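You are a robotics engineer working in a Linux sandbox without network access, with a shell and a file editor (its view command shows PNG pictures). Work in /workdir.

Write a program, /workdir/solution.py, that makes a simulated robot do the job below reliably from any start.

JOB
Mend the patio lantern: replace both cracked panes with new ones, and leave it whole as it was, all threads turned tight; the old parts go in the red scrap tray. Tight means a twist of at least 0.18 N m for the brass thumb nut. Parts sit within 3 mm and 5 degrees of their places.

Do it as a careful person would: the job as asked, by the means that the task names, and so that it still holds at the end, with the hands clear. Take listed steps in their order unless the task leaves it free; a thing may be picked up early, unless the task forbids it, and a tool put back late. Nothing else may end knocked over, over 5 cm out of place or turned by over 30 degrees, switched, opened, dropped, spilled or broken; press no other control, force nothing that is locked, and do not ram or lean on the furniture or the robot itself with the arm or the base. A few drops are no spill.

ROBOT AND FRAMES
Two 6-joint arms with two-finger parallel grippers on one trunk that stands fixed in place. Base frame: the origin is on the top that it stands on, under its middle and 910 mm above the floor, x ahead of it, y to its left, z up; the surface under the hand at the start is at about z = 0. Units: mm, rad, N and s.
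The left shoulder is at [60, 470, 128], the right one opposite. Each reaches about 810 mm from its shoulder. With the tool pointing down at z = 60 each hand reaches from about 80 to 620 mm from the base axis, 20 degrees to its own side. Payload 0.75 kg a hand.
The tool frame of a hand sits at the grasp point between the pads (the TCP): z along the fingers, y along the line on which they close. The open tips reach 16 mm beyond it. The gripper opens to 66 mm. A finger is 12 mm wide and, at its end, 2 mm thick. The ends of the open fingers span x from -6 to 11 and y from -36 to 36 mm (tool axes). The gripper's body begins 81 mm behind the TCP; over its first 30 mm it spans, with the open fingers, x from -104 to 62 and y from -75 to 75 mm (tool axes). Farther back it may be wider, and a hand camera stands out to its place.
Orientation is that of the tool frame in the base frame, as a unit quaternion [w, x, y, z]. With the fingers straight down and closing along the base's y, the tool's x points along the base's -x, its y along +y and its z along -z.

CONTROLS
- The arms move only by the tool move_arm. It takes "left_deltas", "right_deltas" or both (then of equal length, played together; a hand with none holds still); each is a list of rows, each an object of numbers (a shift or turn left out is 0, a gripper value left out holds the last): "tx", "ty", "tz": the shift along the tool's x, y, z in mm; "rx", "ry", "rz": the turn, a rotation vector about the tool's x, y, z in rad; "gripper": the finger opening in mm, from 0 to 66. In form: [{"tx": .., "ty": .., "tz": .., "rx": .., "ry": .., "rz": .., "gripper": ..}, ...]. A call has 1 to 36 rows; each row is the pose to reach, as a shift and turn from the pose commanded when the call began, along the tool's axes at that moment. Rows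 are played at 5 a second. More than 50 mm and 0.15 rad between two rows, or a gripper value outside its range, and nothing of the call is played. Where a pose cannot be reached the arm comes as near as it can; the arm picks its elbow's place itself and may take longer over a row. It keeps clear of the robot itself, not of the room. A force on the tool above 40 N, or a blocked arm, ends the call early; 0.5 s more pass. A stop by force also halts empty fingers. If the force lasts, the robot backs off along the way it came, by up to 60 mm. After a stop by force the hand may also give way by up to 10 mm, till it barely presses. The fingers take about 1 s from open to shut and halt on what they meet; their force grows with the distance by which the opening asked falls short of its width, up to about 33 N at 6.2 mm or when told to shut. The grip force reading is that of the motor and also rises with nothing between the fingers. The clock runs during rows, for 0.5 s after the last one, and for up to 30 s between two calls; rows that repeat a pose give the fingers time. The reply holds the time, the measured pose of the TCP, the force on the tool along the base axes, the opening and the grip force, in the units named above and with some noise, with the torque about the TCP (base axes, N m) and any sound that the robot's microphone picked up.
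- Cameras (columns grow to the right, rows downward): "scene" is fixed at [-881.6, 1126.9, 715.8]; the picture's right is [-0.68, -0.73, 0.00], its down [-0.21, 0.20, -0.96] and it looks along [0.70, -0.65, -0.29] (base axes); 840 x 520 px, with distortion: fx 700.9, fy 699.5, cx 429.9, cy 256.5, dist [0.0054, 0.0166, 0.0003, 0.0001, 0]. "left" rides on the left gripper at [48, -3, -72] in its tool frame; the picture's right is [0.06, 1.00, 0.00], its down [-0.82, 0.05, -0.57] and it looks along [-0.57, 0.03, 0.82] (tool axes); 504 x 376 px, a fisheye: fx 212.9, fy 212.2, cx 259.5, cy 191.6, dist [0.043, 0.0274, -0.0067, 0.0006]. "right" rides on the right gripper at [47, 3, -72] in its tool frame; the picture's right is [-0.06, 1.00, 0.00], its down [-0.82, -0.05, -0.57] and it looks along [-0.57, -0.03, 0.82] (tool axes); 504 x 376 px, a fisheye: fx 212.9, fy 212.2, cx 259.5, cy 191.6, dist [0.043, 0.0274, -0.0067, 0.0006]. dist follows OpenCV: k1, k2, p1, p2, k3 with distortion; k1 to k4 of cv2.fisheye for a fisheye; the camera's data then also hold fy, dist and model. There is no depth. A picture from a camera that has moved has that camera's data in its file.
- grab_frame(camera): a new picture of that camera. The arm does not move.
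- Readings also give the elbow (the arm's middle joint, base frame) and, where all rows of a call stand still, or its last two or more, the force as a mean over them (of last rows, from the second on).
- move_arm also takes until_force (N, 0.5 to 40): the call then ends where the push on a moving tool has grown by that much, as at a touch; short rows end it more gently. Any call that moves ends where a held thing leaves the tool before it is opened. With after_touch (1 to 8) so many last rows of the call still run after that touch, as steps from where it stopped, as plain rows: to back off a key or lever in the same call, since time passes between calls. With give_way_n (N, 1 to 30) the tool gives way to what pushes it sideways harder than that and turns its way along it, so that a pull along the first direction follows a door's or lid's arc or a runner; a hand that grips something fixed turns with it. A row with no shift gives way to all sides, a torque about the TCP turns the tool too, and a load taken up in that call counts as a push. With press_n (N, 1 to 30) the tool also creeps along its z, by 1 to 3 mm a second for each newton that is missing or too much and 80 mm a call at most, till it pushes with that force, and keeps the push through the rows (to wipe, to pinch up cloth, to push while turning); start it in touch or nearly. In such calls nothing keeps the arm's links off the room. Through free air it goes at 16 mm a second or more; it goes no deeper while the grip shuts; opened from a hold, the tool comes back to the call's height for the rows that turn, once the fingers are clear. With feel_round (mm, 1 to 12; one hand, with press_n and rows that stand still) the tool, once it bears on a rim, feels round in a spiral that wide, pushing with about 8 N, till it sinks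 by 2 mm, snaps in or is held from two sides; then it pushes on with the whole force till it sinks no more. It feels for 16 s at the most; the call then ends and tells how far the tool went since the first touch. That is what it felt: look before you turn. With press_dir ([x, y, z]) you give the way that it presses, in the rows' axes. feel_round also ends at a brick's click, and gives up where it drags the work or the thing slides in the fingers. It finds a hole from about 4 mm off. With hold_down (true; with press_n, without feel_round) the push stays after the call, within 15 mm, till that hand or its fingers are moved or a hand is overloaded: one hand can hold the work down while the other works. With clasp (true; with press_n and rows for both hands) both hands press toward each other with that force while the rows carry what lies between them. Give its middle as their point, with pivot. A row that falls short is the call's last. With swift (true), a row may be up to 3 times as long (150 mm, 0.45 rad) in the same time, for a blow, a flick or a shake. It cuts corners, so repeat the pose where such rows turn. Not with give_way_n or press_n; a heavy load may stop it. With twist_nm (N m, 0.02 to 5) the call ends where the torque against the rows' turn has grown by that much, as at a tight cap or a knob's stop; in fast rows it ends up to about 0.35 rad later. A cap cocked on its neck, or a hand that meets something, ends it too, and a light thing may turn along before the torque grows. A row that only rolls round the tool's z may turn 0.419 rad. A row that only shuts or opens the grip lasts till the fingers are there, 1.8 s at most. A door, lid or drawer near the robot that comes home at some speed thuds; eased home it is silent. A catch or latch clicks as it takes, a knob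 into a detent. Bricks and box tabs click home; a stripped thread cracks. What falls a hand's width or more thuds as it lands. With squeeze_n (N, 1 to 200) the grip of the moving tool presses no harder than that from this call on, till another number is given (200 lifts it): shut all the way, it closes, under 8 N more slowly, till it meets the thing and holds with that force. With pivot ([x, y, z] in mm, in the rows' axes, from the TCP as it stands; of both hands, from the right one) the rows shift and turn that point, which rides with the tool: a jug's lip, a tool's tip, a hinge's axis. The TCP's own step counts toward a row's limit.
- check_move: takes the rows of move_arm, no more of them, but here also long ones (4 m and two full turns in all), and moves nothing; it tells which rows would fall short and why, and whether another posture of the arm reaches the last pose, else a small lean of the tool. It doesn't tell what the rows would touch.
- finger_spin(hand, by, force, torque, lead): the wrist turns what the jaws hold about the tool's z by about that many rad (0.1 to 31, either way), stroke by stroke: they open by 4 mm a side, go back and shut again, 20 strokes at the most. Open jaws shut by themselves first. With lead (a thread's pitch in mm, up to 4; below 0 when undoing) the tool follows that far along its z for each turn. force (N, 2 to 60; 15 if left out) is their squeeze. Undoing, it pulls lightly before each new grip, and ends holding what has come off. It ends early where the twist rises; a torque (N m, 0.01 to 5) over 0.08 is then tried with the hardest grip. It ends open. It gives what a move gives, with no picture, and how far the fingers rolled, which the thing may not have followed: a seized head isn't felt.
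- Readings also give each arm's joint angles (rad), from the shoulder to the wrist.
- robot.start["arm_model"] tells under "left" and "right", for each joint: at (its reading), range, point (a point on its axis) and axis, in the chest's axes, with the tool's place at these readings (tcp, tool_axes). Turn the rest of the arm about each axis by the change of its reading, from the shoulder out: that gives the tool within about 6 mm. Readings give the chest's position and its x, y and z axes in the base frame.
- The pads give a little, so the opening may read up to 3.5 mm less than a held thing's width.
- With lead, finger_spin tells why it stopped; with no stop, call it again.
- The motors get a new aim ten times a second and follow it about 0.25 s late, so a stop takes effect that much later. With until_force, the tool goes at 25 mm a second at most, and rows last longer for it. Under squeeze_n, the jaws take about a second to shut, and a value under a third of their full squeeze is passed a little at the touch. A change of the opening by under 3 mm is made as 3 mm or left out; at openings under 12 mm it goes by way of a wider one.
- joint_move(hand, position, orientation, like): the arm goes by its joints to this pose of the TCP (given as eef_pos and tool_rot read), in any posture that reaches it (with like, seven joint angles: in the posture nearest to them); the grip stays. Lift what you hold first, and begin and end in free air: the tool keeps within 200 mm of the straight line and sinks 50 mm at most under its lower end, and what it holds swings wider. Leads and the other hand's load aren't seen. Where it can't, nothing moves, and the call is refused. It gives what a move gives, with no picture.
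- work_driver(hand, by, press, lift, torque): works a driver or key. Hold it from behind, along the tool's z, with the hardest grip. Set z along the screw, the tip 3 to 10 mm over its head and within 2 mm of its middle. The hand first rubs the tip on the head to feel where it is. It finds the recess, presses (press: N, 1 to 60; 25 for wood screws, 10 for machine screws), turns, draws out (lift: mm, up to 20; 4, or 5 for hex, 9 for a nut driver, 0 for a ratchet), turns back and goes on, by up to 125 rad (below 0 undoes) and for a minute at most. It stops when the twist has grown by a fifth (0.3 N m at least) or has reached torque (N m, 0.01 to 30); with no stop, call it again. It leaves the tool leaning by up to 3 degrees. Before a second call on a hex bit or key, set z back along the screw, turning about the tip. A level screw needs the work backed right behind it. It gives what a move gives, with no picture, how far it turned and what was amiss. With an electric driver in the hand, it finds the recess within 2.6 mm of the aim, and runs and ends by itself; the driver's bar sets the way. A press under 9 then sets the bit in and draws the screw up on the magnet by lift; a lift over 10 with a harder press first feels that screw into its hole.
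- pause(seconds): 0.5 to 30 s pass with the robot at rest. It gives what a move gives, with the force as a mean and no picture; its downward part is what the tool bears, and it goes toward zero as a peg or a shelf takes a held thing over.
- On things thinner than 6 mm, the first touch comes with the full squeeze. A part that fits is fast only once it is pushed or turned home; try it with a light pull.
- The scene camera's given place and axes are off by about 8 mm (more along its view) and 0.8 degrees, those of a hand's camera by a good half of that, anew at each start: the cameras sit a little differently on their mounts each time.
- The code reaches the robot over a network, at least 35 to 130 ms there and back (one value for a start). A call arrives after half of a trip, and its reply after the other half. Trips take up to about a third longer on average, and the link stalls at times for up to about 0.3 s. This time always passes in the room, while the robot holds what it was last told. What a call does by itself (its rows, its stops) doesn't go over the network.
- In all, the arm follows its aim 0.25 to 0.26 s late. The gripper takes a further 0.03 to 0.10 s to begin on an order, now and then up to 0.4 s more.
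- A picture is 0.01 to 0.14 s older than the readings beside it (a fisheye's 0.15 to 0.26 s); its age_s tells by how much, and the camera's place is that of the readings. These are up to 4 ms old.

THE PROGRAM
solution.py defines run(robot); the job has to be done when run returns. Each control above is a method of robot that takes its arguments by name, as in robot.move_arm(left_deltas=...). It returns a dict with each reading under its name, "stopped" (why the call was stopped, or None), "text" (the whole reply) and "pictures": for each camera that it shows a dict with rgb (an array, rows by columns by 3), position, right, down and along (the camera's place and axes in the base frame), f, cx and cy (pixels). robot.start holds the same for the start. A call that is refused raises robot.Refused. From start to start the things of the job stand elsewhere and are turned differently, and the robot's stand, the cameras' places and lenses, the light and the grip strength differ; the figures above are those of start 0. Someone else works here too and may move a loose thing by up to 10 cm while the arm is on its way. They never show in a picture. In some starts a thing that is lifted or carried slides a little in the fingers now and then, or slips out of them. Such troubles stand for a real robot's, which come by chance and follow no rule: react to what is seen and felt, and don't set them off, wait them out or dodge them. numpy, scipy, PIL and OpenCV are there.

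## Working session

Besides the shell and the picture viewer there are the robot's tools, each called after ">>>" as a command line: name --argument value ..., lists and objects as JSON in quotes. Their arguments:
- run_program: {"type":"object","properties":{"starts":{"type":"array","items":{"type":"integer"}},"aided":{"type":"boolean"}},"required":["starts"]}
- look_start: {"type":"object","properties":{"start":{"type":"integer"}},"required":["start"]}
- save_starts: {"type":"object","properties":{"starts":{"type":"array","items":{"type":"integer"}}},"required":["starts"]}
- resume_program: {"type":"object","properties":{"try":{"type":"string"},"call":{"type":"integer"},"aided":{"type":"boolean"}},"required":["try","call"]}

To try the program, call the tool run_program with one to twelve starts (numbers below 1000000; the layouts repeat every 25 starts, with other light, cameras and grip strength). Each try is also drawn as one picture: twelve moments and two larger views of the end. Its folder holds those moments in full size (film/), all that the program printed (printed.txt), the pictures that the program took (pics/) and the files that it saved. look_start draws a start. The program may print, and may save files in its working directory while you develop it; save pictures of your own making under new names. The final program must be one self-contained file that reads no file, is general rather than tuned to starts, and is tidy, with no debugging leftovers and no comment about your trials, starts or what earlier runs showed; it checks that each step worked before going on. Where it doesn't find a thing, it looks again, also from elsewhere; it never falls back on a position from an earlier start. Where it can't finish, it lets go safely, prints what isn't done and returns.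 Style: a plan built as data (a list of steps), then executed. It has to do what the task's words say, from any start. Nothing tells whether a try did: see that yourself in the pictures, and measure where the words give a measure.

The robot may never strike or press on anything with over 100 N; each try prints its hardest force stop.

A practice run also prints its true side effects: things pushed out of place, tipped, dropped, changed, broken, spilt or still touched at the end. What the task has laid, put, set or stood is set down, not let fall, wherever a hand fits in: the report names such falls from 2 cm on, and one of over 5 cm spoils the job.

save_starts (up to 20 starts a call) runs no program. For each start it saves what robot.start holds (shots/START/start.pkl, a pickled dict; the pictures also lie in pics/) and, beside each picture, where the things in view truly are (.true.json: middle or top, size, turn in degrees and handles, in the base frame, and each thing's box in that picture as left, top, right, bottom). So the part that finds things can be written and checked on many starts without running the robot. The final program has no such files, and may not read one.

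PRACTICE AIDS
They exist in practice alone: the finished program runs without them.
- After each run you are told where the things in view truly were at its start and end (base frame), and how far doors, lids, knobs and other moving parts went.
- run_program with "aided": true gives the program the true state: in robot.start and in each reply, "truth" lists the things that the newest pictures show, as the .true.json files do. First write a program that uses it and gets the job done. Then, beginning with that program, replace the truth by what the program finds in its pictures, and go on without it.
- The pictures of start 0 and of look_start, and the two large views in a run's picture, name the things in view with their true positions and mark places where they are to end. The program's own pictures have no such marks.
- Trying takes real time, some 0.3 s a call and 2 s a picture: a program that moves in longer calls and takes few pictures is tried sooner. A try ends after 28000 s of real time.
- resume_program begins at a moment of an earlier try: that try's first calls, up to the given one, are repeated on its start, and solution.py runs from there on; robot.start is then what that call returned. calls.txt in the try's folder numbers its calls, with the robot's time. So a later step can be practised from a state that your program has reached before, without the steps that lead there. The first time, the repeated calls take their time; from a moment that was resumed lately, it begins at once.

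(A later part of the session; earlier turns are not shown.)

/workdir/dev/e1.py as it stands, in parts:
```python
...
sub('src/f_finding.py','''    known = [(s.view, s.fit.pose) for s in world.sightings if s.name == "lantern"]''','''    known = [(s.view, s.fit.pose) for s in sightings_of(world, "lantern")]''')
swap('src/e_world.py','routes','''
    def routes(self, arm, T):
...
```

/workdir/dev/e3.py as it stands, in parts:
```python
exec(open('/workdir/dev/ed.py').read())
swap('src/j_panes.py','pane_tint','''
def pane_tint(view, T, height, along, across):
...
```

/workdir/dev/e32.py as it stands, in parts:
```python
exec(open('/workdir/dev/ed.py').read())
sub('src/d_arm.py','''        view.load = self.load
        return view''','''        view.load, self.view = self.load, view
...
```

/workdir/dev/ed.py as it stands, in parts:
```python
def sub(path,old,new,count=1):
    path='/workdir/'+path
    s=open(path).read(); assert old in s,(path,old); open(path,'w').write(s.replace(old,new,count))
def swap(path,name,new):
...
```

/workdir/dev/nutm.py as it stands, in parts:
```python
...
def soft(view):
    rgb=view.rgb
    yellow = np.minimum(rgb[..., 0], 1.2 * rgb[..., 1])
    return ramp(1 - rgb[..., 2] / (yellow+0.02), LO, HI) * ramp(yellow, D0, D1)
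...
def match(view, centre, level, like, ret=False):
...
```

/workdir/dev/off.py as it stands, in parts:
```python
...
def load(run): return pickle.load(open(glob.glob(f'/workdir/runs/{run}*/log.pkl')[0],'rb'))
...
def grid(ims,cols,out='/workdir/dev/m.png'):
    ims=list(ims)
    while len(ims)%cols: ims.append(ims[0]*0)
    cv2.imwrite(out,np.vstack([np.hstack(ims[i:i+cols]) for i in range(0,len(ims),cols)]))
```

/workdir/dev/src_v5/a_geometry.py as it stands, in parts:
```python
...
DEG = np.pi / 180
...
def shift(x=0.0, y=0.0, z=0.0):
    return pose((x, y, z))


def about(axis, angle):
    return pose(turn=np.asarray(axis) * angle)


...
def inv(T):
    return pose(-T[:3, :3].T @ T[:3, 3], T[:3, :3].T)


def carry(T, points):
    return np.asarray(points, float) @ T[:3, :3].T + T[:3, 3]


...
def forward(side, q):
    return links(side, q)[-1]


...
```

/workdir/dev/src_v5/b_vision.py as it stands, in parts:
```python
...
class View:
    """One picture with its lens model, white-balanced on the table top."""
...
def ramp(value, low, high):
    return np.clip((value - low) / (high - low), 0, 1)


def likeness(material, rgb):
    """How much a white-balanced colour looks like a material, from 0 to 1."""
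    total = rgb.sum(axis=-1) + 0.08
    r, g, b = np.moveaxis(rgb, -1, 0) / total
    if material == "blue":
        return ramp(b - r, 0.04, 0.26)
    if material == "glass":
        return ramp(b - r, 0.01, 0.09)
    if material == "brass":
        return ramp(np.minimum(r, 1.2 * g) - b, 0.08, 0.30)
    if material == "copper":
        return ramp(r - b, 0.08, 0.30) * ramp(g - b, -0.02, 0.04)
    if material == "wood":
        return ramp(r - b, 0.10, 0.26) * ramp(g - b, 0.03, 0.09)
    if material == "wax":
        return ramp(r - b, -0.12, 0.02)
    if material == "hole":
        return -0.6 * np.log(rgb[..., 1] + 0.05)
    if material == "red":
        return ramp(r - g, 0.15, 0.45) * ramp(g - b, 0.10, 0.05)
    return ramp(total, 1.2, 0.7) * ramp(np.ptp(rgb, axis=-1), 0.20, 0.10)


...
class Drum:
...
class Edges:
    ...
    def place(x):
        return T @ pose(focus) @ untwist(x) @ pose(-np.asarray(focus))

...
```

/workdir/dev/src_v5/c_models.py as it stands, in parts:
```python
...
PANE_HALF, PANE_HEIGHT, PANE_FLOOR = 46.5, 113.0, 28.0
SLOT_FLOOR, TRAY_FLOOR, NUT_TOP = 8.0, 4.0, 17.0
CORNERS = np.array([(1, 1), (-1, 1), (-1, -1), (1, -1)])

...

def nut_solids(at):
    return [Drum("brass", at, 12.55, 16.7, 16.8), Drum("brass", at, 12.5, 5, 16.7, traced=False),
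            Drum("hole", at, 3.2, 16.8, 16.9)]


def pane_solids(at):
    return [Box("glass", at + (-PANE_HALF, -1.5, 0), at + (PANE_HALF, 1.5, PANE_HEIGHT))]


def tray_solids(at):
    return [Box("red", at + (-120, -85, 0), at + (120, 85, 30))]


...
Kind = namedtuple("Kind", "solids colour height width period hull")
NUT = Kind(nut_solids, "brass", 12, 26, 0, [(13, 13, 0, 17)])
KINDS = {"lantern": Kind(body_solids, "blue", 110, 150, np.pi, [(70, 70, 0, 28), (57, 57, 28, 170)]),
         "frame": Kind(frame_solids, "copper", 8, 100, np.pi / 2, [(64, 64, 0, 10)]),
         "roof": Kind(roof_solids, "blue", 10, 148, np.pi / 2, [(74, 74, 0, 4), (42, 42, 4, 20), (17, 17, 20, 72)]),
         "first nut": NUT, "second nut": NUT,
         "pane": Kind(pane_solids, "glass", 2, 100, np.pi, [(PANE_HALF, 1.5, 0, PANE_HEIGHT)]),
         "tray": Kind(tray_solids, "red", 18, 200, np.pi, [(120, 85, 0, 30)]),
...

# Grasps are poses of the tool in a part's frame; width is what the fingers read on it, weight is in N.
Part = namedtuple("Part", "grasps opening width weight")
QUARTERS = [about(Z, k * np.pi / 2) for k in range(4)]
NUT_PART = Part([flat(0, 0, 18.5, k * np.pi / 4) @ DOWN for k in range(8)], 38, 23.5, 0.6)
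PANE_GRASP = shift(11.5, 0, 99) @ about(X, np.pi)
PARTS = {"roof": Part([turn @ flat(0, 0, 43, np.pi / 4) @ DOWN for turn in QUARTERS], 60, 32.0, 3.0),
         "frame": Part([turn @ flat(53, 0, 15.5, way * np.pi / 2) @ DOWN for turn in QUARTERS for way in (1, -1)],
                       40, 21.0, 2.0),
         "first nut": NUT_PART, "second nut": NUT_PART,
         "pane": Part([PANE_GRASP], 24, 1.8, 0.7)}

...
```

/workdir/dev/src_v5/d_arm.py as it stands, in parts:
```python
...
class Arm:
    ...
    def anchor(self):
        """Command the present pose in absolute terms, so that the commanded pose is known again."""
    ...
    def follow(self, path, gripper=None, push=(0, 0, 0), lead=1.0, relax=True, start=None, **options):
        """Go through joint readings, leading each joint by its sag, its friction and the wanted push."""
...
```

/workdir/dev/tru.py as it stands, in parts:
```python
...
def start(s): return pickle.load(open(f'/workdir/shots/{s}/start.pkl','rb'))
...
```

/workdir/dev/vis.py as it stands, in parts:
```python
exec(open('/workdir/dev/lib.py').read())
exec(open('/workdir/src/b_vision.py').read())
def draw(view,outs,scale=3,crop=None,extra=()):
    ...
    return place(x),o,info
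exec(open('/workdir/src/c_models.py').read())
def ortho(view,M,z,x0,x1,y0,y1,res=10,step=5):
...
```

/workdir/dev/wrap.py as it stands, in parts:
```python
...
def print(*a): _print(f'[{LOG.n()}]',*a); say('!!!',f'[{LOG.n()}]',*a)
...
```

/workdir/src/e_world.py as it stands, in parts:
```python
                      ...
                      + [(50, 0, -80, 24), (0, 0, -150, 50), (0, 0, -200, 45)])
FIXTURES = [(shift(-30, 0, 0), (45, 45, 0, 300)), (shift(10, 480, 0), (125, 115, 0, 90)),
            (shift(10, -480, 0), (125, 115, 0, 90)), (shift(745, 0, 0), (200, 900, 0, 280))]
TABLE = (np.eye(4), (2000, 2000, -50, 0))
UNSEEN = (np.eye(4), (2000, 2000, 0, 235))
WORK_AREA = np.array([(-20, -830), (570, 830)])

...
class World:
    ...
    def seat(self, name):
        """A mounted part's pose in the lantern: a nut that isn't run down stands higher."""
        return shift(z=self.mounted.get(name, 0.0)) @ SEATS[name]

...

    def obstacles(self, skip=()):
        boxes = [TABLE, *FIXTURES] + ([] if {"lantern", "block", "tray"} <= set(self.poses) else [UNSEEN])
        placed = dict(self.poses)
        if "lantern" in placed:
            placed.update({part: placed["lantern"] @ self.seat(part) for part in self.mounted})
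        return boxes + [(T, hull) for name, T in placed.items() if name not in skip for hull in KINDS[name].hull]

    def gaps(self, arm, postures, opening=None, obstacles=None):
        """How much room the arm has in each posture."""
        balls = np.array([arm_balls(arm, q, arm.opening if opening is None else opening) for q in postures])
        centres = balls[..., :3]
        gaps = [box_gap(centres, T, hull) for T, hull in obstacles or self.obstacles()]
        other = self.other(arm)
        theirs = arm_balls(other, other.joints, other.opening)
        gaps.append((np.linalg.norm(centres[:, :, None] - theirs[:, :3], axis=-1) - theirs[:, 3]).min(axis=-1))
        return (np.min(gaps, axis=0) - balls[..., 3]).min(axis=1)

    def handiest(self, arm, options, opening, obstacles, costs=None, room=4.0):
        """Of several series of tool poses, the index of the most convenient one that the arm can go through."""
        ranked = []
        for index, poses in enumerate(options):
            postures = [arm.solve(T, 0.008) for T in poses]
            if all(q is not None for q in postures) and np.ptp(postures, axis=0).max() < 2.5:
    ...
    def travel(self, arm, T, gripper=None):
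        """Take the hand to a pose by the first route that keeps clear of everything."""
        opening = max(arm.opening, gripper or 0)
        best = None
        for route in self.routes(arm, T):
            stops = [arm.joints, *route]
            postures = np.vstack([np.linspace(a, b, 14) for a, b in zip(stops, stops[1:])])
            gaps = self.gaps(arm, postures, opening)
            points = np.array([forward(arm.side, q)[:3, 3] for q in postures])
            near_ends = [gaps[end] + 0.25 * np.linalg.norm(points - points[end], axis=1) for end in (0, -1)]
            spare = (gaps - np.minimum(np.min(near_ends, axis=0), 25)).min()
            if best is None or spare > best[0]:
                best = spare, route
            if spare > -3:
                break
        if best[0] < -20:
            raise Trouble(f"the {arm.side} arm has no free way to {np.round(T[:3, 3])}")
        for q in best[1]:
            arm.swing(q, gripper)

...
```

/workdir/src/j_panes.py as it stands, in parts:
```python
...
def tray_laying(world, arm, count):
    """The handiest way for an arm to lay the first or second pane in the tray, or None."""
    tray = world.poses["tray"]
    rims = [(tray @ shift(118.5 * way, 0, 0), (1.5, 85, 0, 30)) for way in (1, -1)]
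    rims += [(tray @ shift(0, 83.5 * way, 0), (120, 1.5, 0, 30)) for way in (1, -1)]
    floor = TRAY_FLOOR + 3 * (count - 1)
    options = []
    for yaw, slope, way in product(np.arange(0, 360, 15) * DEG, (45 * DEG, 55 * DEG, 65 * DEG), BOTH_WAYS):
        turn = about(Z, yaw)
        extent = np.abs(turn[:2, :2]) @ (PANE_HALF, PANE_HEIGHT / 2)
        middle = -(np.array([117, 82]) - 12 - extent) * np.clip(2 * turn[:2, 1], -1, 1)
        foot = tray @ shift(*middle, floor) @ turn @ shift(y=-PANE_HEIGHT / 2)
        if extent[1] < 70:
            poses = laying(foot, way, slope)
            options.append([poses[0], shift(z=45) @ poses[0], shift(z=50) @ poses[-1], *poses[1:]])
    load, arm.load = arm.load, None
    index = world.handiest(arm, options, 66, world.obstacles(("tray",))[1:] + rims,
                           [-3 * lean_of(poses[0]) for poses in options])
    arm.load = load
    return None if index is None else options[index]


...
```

```bash
cd /workdir && cat > dev/t61.py <<'E'
exec(open('/workdir/dev/off.py').read()); exec(open('/workdir/dev/nutm.py').read())
D=[]
for r,vd,c,t,d in pickle.load(open('/workdir/dev/nuts.pkl','rb')):
    v=View.__new__(View); v.__dict__.update(vd); D.append((r,v,c,t,d))
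rng=np.random.default_rng(0)
sel=[x for x in D if x[3]['tilt']>20]+[x for x in D if x[3]['tilt']<20 and x[4]<170][::4]+[x for x in D if x[3]['tilt']<20 and x[4]>170][::10]
ims=[]
for r,v,c,t,d in sel:
    t0=time.time()
    out,seen=match(v,c,0,soft(v),True)
    s=np.array([o[0] for o in out]); cl=[s[0],s[2:38].max(),s[38:].max(),s[1]]
    b=out[int(np.argmax(s))]
    print(r,v.call,f'd {d:.0f} true {t["tilt"]}',np.array(cl),'BAD' if (0,45,90,180)[int(np.argmax(cl))]!=t['tilt'] else '',carry(b[1],Z*8.5)-t['centre'],f'area {seen.sum()/b[2].sum():.2f} {time.time()-t0:.2f}s')
    ims.append(cv2.resize((np.dstack([seen.reshape(40,40),seen.reshape(40,40),b[2].reshape(40,40)])*255).astype(np.uint8),(120,120),interpolation=cv2.INTER_NEAREST))
grid(ims,12)
E
python3 dev/t61.py
```

```text
036_start56 5 d 152 true 90 [0.8  0.81 0.93 0.81]  [ 0.29 -2.91  0.6 ] area 1.08 0.13s
036_start56 8 d 149 true 90 [0.87 0.92 0.95 0.85]  [-0.65 -5.5   0.6 ] area 0.99 0.13s
036_start56 13 d 152 true 90 [0.84 0.89 0.9  0.81]  [ 1.4  -0.34  0.6 ] area 0.89 0.13s
036_start56 20 d 127 true 90 [0.87 0.91 0.95 0.85]  [ 1.13 -4.3   0.6 ] area 1.00 0.12s
036_start56 28 d 149 true 90 [0.81 0.87 0.89 0.8 ]  [ 0.23 -7.52  0.6 ] area 0.88 0.12s
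036_start56 31 d 148 true 90 [0.77 0.81 0.93 0.79]  [-0.15 -3.18  0.6 ] area 1.03 0.12s
036_start56 34 d 149 true 90 [0.81 0.86 0.93 0.84]  [-0.31 -3.45  0.6 ] area 0.99 0.13s
036_start56 37 d 151 true 90 [0.88 0.9  0.93 0.85]  [-0.41 -1.88  0.6 ] area 0.98 0.13s
036_start56 40 d 152 true 90 [0.89 0.9  0.93 0.87]  [ 0.3  -3.08  0.6 ] area 1.01 0.13s
035_start50 161 d 333 true 180 [0.92 0.91 0.9  0.91] BAD [-6.46 -0.04 -0.5 ] area 1.06 0.12s
035_start50 167 d 334 true 180 [0.91 0.91 0.9  0.92]  [-3.72 -1.39 -0.5 ] area 1.06 0.13s
035_start50 170 d 347 true 180 [0.91 0.91 0.85 0.9 ] BAD [-5.34 -1.78 -0.5 ] area 1.14 0.13s
035_start50 173 d 341 true 180 [0.91 0.91 0.85 0.9 ] BAD [-6.1  -0.09  1.68] area 1.12 0.12s
035_start50 176 d 335 true 180 [0.91 0.91 0.86 0.9 ] BAD [-5.57 -3.8   1.68] area 1.11 0.13s
035_start50 179 d 332 true 180 [0.91 0.91 0.85 0.9 ] BAD [-5.93 -2.13 -0.5 ] area 1.13 0.13s
035_start56 136 d 292 true 90 [0.79 0.85 0.91 0.8 ]  [ 0.9  -2.17  0.6 ] area 0.96 0.11s
035_start56 139 d 358 true 90 [0.78 0.83 0.9  0.8 ]  [-0.59 -4.22  0.6 ] area 0.97 0.13s
035_start56 142 d 271 true 90 [0.78 0.81 0.91 0.8 ]  [-0.23 -3.21  0.6 ] area 1.09 0.12s
035_start56 145 d 265 true 90 [0.8  0.82 0.92 0.81]  [-0.77 -3.45  0.6 ] area 1.05 0.13s
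035_start56 148 d 265 true 90 [0.8  0.82 0.92 0.81]  [-1.13 -3.01  0.6 ] area 1.06 0.12s
035_start56 151 d 358 true 90 [0.79 0.83 0.9  0.79]  [ 0.21 -4.02  0.6 ] area 0.97 0.12s
035_start56 154 d 359 true 90 [0.77 0.82 0.9  0.78]  [-0.21 -2.07  0.6 ] area 0.93 0.12s
035_start56 157 d 307 true 90 [0.83 0.88 0.92 0.85]  [ 0.58 -3.26  0.6 ] area 0.96 0.11s
035_start56 160 d 308 true 90 [0.83 0.88 0.91 0.84]  [ 0.59 -3.55  0.6 ] area 0.96 0.11s
035_start56 163 d 270 true 90 [0.78 0.81 0.91 0.8 ]  [-1.35 -3.21  0.6 ] area 1.11 0.12s
035_start56 166 d 340 true 90 [0.77 0.81 0.9  0.79]  [ 0.04 -2.2   0.6 ] area 1.03 0.12s
035_start56 170 d 365 true 90 [0.8  0.86 0.9  0.81]  [ 1.49 -2.26  0.6 ] area 0.95 0.12s
035_start56 173 d 366 true 90 [0.79 0.85 0.9  0.8 ]  [ 1.45 -2.99  0.6 ] area 0.94 0.12s
035_start56 176 d 360 true 90 [0.77 0.82 0.9  0.78]  [ 1.25 -3.61  0.6 ] area 0.95 0.12s
035_start56 179 d 339 true 90 [0.78 0.81 0.91 0.79]  [-0.67 -3.68  0.6 ] area 1.06 0.12s
035_start56 182 d 340 true 90 [0.78 0.81 0.89 0.79]  [-0.54 -2.73  0.6 ] area 1.07 0.12s
035_start56 185 d 341 true 90 [0.78 0.81 0.9  0.79]  [ 0.04 -2.47  0.6 ] area 1.04 0.12s
035_start56 188 d 359 true 90 [0.78 0.83 0.9  0.79]  [ 0.   -3.88  0.6 ] area 0.97 0.12s
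035_start56 191 d 359 true 90 [0.78 0.82 0.9  0.78]  [ 1.57 -2.21  0.6 ] area 0.94 0.12s
035_start56 194 d 366 true 90 [0.8  0.86 0.9  0.81]  [ 1.12 -2.93  0.6 ] area 0.95 0.12s
033_start31 147 d 163 true 0 [0.95 0.92 0.86 0.91]  [-1.88 -2.98 -0.5 ] area 1.05 0.12s
033_start31 586 d 162 true 0 [0.95 0.92 0.86 0.91]  [-1.58 -2.97 -0.5 ] area 1.05 0.12s
033_start35 256 d 150 true 0 [0.96 0.92 0.86 0.9 ]  [ 9.11  0.09 -0.5 ] area 1.04 0.12s
033_start42 160 d 155 true 0 [0.95 0.92 0.84 0.89]  [-7.3 -0.8 -0.5] area 1.08 0.12s
033_start42 560 d 152 true 0 [0.95 0.92 0.84 0.9 ]  [-7.58 -1.51 -0.5 ] area 1.08 0.12s
033_start44 167 d 161 true 0 [0.95 0.91 0.85 0.89]  [-3.08 -0.3  -0.5 ] area 1.08 0.13s
033_start44 581 d 158 true 0 [0.95 0.91 0.86 0.9 ]  [-3.17 -1.17 -0.5 ] area 1.07 0.13s
033_start45 597 d 154 true 0 [0.95 0.92 0.86 0.9 ]  [ 3.83  3.19 -0.5 ] area 1.08 0.13s
033_start46 216 d 166 true 0 [0.94 0.92 0.88 0.89]  [-0.45  1.01 -0.5 ] area 1.10 0.13s
033_start47 143 d 157 true 0 [0.93 0.91 0.86 0.88]  [-8.19 -5.3  -0.5 ] area 1.14 0.13s
033_start47 928 d 155 true 0 [0.93 0.91 0.86 0.88]  [-8.1  -4.93 -0.5 ] area 1.13 0.13s
033_start48 645 d 151 true 0 [0.95 0.92 0.87 0.9 ]  [-4.74 -4.55 -0.5 ] area 1.06 0.13s
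033_start49 208 d 152 true 0 [0.95 0.92 0.88 0.91]  [ 4.28 -2.14 -0.5 ] area 1.05 0.13s
035_start51 198 d 153 true 0 [0.95 0.92 0.86 0.89]  [-2.98  0.48 -0.5 ] area 1.06 0.13s
035_start51 665 d 150 true 0 [0.95 0.92 0.85 0.9 ]  [-3.99 -0.43 -0.5 ] area 1.06 0.13s
035_start52 217 d 170 true 0 [0.94 0.91 0.89 0.88]  [-1.26  3.05 -0.5 ] area 1.10 0.12s
035_start52 712 d 152 true 0 [0.95 0.92 0.85 0.89]  [-1.88  2.7  -0.5 ] area 1.08 0.13s
035_start53 195 d 143 true 0 [0.93 0.91 0.76 0.89]  [ 6.73 -1.47 -0.5 ] area 1.14 0.12s
035_start55 707 d 167 true 0 [0.92 0.9  0.87 0.88]  [ 3.79 -0.58 -0.5 ] area 1.13 0.12s
035_start57 224 d 144 true 0 [0.95 0.92 0.88 0.89]  [ 6.13 -0.05 -0.5 ] area 1.09 0.12s
035_start57 259 d 162 true 0 [0.94 0.92 0.87 0.89]  [ 5.86  0.06 -0.5 ] area 1.09 0.12s
035_start57 632 d 151 true 0 [0.94 0.92 0.85 0.89]  [ 7.52 -0.42 -0.5 ] area 1.08 0.12s
035_start58 172 d 164 true 0 [0.94 0.92 0.91 0.88]  [-1.55 -0.98 -0.5 ] area 1.11 0.13s
035_start59 154 d 145 true 0 [0.96 0.92 0.86 0.9 ]  [ 2.45 -3.59 -0.5 ] area 1.06 0.13s
035_start60 189 d 159 true 0 [0.95 0.92 0.86 0.9 ]  [ 9.93 -1.01 -0.5 ] area 1.08 0.12s
035_start60 652 d 157 true 0 [0.95 0.92 0.86 0.91]  [10.11 -1.66 -0.5 ] area 1.05 0.12s
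035_start61 219 d 161 true 0 [0.95 0.92 0.88 0.92]  [-5.69  8.51 -0.5 ] area 1.02 0.12s
033_start31 255 d 181 true 0 [0.95 0.92 0.91 0.9 ]  [-2.2  -3.01 -0.5 ] area 1.06 0.13s
033_start31 586 d 197 true 0 [0.94 0.92 0.91 0.9 ]  [-0.89 -4.08 -0.5 ] area 1.08 0.13s
033_start42 231 d 221 true 0 [0.94 0.91 0.91 0.88]  [-8.02 -4.13 -0.5 ] area 1.08 0.13s
033_start44 255 d 233 true 0 [0.95 0.91 0.91 0.9 ]  [-3.22 -2.09 -0.5 ] area 1.03 0.13s
033_start45 286 d 309 true 0 [0.92 0.91 0.91 0.91]  [ 4.65  1.14 -0.5 ] area 1.06 0.12s
033_start46 229 d 212 true 0 [0.94 0.91 0.91 0.9 ]  [ 1.7   2.31 -0.5 ] area 1.07 0.13s
033_start46 521 d 289 true 0 [0.89 0.91 0.79 0.88] BAD [-1.13 -1.07  1.68] area 1.11 0.13s
033_start47 360 d 332 true 0 [0.91 0.91 0.9  0.91] BAD [-10.56  -5.01   1.68] area 1.08 0.13s
033_start47 477 d 330 true 0 [0.91 0.91 0.9  0.9 ]  [-9.66 -6.03 -0.5 ] area 1.06 0.12s
033_start47 644 d 331 true 0 [0.91 0.91 0.9  0.9 ] BAD [-10.8   -5.12   1.68] area 1.07 0.12s
033_start47 769 d 331 true 0 [0.91 0.91 0.9  0.9 ] BAD [-10.41  -4.79   1.68] area 1.06 0.12s
033_start48 414 d 284 true 0 [0.93 0.92 0.84 0.91]  [-10.31  -4.53  -0.5 ] area 1.09 0.12s
033_start49 238 d 214 true 0 [0.95 0.91 0.91 0.91]  [ 3.26 -2.29 -0.5 ] area 1.01 0.12s
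035_start51 482 d 299 true 0 [0.93 0.91 0.86 0.91]  [-3.05  0.99 -0.5 ] area 1.10 0.12s
035_start52 383 d 286 true 0 [0.91 0.91 0.79 0.89] BAD [-1.16  0.21  1.68] area 1.09 0.12s
035_start52 586 d 241 true 0 [0.94 0.92 0.92 0.89]  [-1.    4.54 -0.5 ] area 1.09 0.13s
035_start53 302 d 396 true 0 [0.74 0.74 0.75 0.74] BAD [ 0.88 -8.53  3.6 ] area 1.14 0.12s
035_start53 435 d 351 true 0 [0.9  0.91 0.87 0.9 ] BAD [ 7.6  -0.79  1.68] area 1.07 0.13s
035_start55 350 d 362 true 0 [0.85 0.89 0.9  0.85] BAD [ 0.15 -1.88  3.6 ] area 1.03 0.12s
035_start55 547 d 446 true 0 [0.9  0.89 0.9  0.9 ] BAD [ 5.15  8.36 -0.5 ] area 1.02 0.13s
035_start55 674 d 373 true 0 [0.91 0.91 0.91 0.9 ]  [ 4.54  0.74 -0.5 ] area 1.06 0.13s
035_start57 632 d 183 true 0 [0.94 0.92 0.92 0.9 ]  [ 7.26 -1.18 -0.5 ] area 1.07 0.13s
035_start58 284 d 382 true 0 [0.9  0.89 0.9  0.9 ] BAD [-0.78  0.76  3.6 ] area 0.99 0.13s
035_start58 466 d 365 true 0 [0.88 0.89 0.88 0.88] BAD [-6.08 -2.32  1.68] area 1.13 0.13s
035_start59 332 d 276 true 0 [0.93 0.91 0.9  0.91]  [ 3.4  -4.13 -0.5 ] area 1.07 0.13s
035_start60 282 d 230 true 0 [0.95 0.91 0.91 0.9 ]  [10.79 -0.11 -0.5 ] area 1.04 0.13s
035_start61 224 d 428 true 0 [0.9 0.9 0.9 0.9]  [-2.94  8.15 -0.5 ] area 1.08 0.13s
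035_start61 579 d 385 true 0 [0.91 0.91 0.9  0.9 ]  [-1.34  7.7  -0.5 ] area 1.06 0.12s
```

View /workdir/dev/m.png

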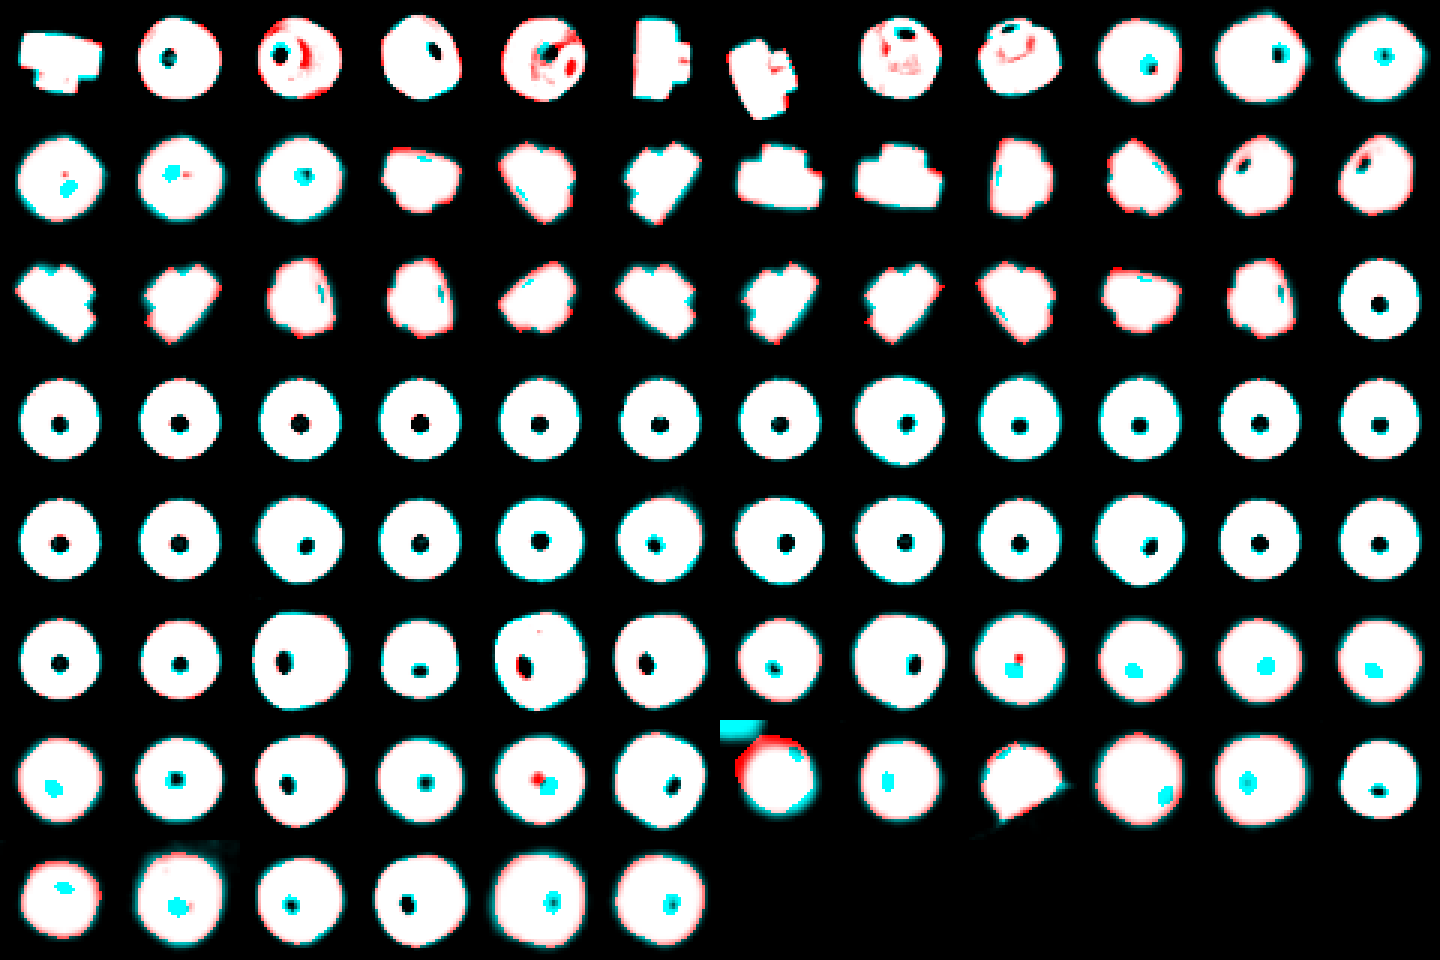

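```bash
cd /workdir && python3 - <<'E'
import pickle
s=pickle.load(open('shots/0/start.pkl','rb'))
for side in ('left','right'): print([j['range'] for j in s['arm_model'][side]['joints']] if 'joints' in s['arm_model'][side] else s['arm_model'][side])
E
python3 - <<'E'
exec(open('/workdir/dev/ed.py').read())
# ---- vision / models
sub('src/b_vision.py','''    if material == "copper":''','''    if material == "nut":
        yellow = np.minimum(rgb[..., 0], 1.2 * rgb[..., 1])
        return ramp(1 - rgb[..., 2] / (yellow + 0.02), 0.3, 0.75) * ramp(yellow, 0.1, 0.25)
    if material == "copper":''')
swap('src/c_models.py','nut_solids','''
def nut_solids(at):
    return [Drum("brass", at, 12.55, 16.7, 16.8), Drum("brass", at, 12.5, 6, 16.7, traced=False),
            Drum("brass", at, 6.5, 0, 6, traced=False),
            Drum("hole", at, 3.2, 16.8, 16.9), Drum("hole", at, 3.2, -0.1, 0, traced=False)]


def nut_lie(tilt):
    """A nut that touches a level surface at this tilt, with the middle of its wheel over the origin."""
    depth = max(radius * abs(np.sin(tilt)) + (WHEEL - z) * np.cos(tilt) for radius, z in NUT_RIMS)
    return shift(z=depth) @ about(Y, tilt) @ shift(z=-WHEEL)
''')
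sub('src/c_models.py','''SLOT_FLOOR, TRAY_FLOOR, NUT_TOP = 8.0, 4.0, 17.0
''','''SLOT_FLOOR, TRAY_FLOOR = 8.0, 4.0
WHEEL, NUT_RIMS = 11.5, ((6.5, 0), (12.6, 6), (12.6, 17))
''')
sub('src/c_models.py','''NUT = Kind(nut_solids, "brass", 12, 26, 0, [(13, 13, 0, 17)])''','''NUT = Kind(nut_solids, "nut", 11, 21, 0, [(12.6, 12.6, 6, 17), (6.5, 6.5, 0, 6)])''')
sub('src/c_models.py','''# Grasps are poses of the tool in a part's frame; width is what the fingers read on it, weight is in N.
Part = namedtuple("Part", "grasps opening width weight")''','''# A loose nut stands upright or upside down, rests on collar and wheel, or lies on its rim.
NUT_LIES = [nut_lie(0), nut_lie(np.pi)] + [about(Z, yaw * DEG) @ nut_lie(tilt * DEG)
                                           for tilt, yaw in product((45, 90), range(0, 360, 10))]

# Grasps are poses of the tool in a part's frame; width is what the fingers read on it; weight is in N;
# rise is how high it is carried over the table.
Part = namedtuple("Part", "grasps opening width weight rise")''')
sub('src/c_models.py','38, 23.5, 0.6)','38, 23.5, 0.6, 24)')
sub('src/c_models.py','60, 32.0, 3.0)','60, 32.0, 3.0, 48)')
sub('src/c_models.py','40, 21.0, 2.0)','40, 21.0, 2.0, 48)')
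sub('src/c_models.py','24, 1.8, 0.7)','24, 1.8, 0.7, 40)')
# ---- arm
swap('src/d_arm.py','swing','''
    def swing(self, route, gripper=None):
        """A free move through these joint readings, slowing down at each of them."""
        if not self.anchored:
            self.anchor()
        path = []
        for first, last in zip([self.joints, *route], route):
            points = [forward(self.side, q)[:3, 3] for q in np.linspace(first, last, 6)]
            way, turn = np.linalg.norm(np.diff(points, axis=0), axis=1).sum(), np.abs(last - first)
            count = int(max(way / 34, (turn[0] + turn[5]) / 0.13, turn.max() / 0.10)) + 2
            share = np.arange(0 if path else 1, count + 1) / count
            share = 0.5 * share + 0.25 * (1 - np.cos(np.pi * share))
            path.extend(first + share[:, None] * (last - first))
        self.follow(path, gripper)
''')
sub('src/e_world.py','''        for q in best[1]:
            arm.swing(q, gripper)''','''        arm.swing(best[1], gripper)''')
sub('src/e_world.py','''FIXTURES = [(shift(-30, 0, 0), (45, 45, 0, 300)), (shift(10, 480, 0), (125, 115, 0, 90)),
            (shift(10, -480, 0), (125, 115, 0, 90)), (shift(745, 0, 0), (200, 900, 0, 280))]''',
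'''FIXTURES = [(shift(-30, 0, 0), (45, 45, 0, 300)), (shift(10, 480, 0), (125, 115, 0, 90)),
            (shift(10, -480, 0), (125, 115, 0, 90))]''')
sub('src/e_world.py','(570, 830)','(600, 830)')
swap('src/e_world.py','obstacles','''
    def obstacles(self, skip=()):
        """Boxes to keep clear of, the table first. Nothing is known of the far side beyond the loose parts."""
        far = max([520.0] + [T[0, 3] for name, T in self.poses.items() if name in PARTS]) + 25
        boxes = [TABLE, *FIXTURES, (shift(far + 200), (200, 900, 0, 280))]
        if not {"lantern", "block", "tray"} <= set(self.poses):
            boxes.append(UNSEEN)
        placed = dict(self.poses)
        if "lantern" in placed:
            placed.update({part: placed["lantern"] @ self.seat(part) for part in self.mounted})
        return boxes + [(T, hull) for name, T in placed.items() if name not in skip for hull in KINDS[name].hull]

    def tray_rims(self):
        return [(self.poses["tray"] @ shift(*(way * middle)), (*half, 0, 30)) for way in (1, -1)
                for middle, half in ((118.5 * X, (1.5, 85)), (83.5 * Y, (120, 1.5)))]

    def level(self, point):
        """The height of the surface on which a nut would rest at this place."""
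        tops = (("lantern", (70, 70), 157.0), ("block", (60, 55), 34.0), ("tray", (120, 85), TRAY_FLOOR))
        return next((top for name, half, top in tops
                     if np.all(np.abs(carry(inv(self.poses[name]), point)[:2]) < half)), 0.0)
''')
sub('src/j_panes.py','''    rims = [(tray @ shift(118.5 * way, 0, 0), (1.5, 85, 0, 30)) for way in (1, -1)]
    rims += [(tray @ shift(0, 83.5 * way, 0), (120, 1.5, 0, 30)) for way in (1, -1)]
''','')
sub('src/j_panes.py','[1:] + rims,','[1:] + world.tray_rims(),')
E
grep -n "NUT_TOP\|FIXTURES\|swing(" src/*.py
```

```text
{'at': [0.86481, 0.0857, 0.0, 1.20829, 0.00052, 1.85912, 0.86341], 'range': [[-3.05433, 3.05433], [-1.81514, 1.22173], [0.0, 0.0], [0.03491, 3.10669], [-3.05433, 3.05433], [-1.8326, 2.19911], [-3.05433, 3.05433]], 'point': [[60.0, 470.0, -48.0], [60.0, 470.0, 0.0], [60.0, 470.0, 0.0], [115.2, 405.3, 293.8], [240.0, 258.9, 348.5], [302.4, 185.7, 375.8], [301.6, 186.6, 271.0]], 'axis': [[0.0, 0.0, -1.0], [0.761, 0.6487, 0.0], [0.0, 0.0, 0.0], [0.761, 0.6487, 0.0], [-0.6241, 0.7321, -0.2731], [0.7611, 0.6486, -0.0005], [0.008, -0.0086, 0.9999]], 'slides': [False, False, False, False, False, False, False], 'tcp': [300.9, 187.4, 176.0], 'tool_axes': [[-1.0, 0.0007, 0.0072], [0.0008, 1.0, 0.0086], [-0.0072, 0.0086, -0.9999]]}
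{'at': [1.05907, 0.42726, 0.0, 0.70633, 0.00105, 2.01952, 1.05715], 'range': [[-3.05433, 3.05433], [-1.81514, 1.22173], [0.0, 0.0], [0.03491, 3.10669], [-3.05433, 3.05433], [-1.8326, 2.19911], [-3.05433, 3.05433]], 'point': [[60.0, -470.0, -48.0], [60.0, -470.0, 0.0], [60.0, -470.0, 0.0], [147.4, -314.4, 248.4], [236.1, -156.4, 333.1], [280.5, -77.4, 375.4], [279.8, -78.4, 270.7]], 'axis': [[0.0, 0.0, 1.0], [-0.8719, 0.4897, 0.0], [0.0, 0.0, 0.0], [-0.8719, 0.4897, 0.0], [0.4436, 0.7899, 0.4234], [-0.8721, 0.4893, 0.0009], [-0.0065, -0.0096, -0.9999]], 'slides': [False, False, False, False, False, False, False], 'tcp': [279.3, -79.3, 175.7], 'tool_axes': [[-1.0, -0.0015, 0.0057], [-0.0015, 1.0, -0.0096], [-0.0057, -0.0096, -0.9999]]}
src/d_arm.py:159:    def swing(self, route, gripper=None):
src/e_world.py:7:FIXTURES = [(shift(-30, 0, 0), (45, 45, 0, 300)), (shift(10, 480, 0), (125, 115, 0, 90)),
src/e_world.py:88:        boxes = [TABLE, *FIXTURES, (shift(far + 200), (200, 900, 0, 280))]
src/e_world.py:155:        arm.swing(best[1], gripper)
src/i_parts.py:16:    return lean_of(grasp) < 8 * DEG and (KINDS[name] is NUT or world.handiest(arm, [poses], 40, FIXTURES) is not None)
```

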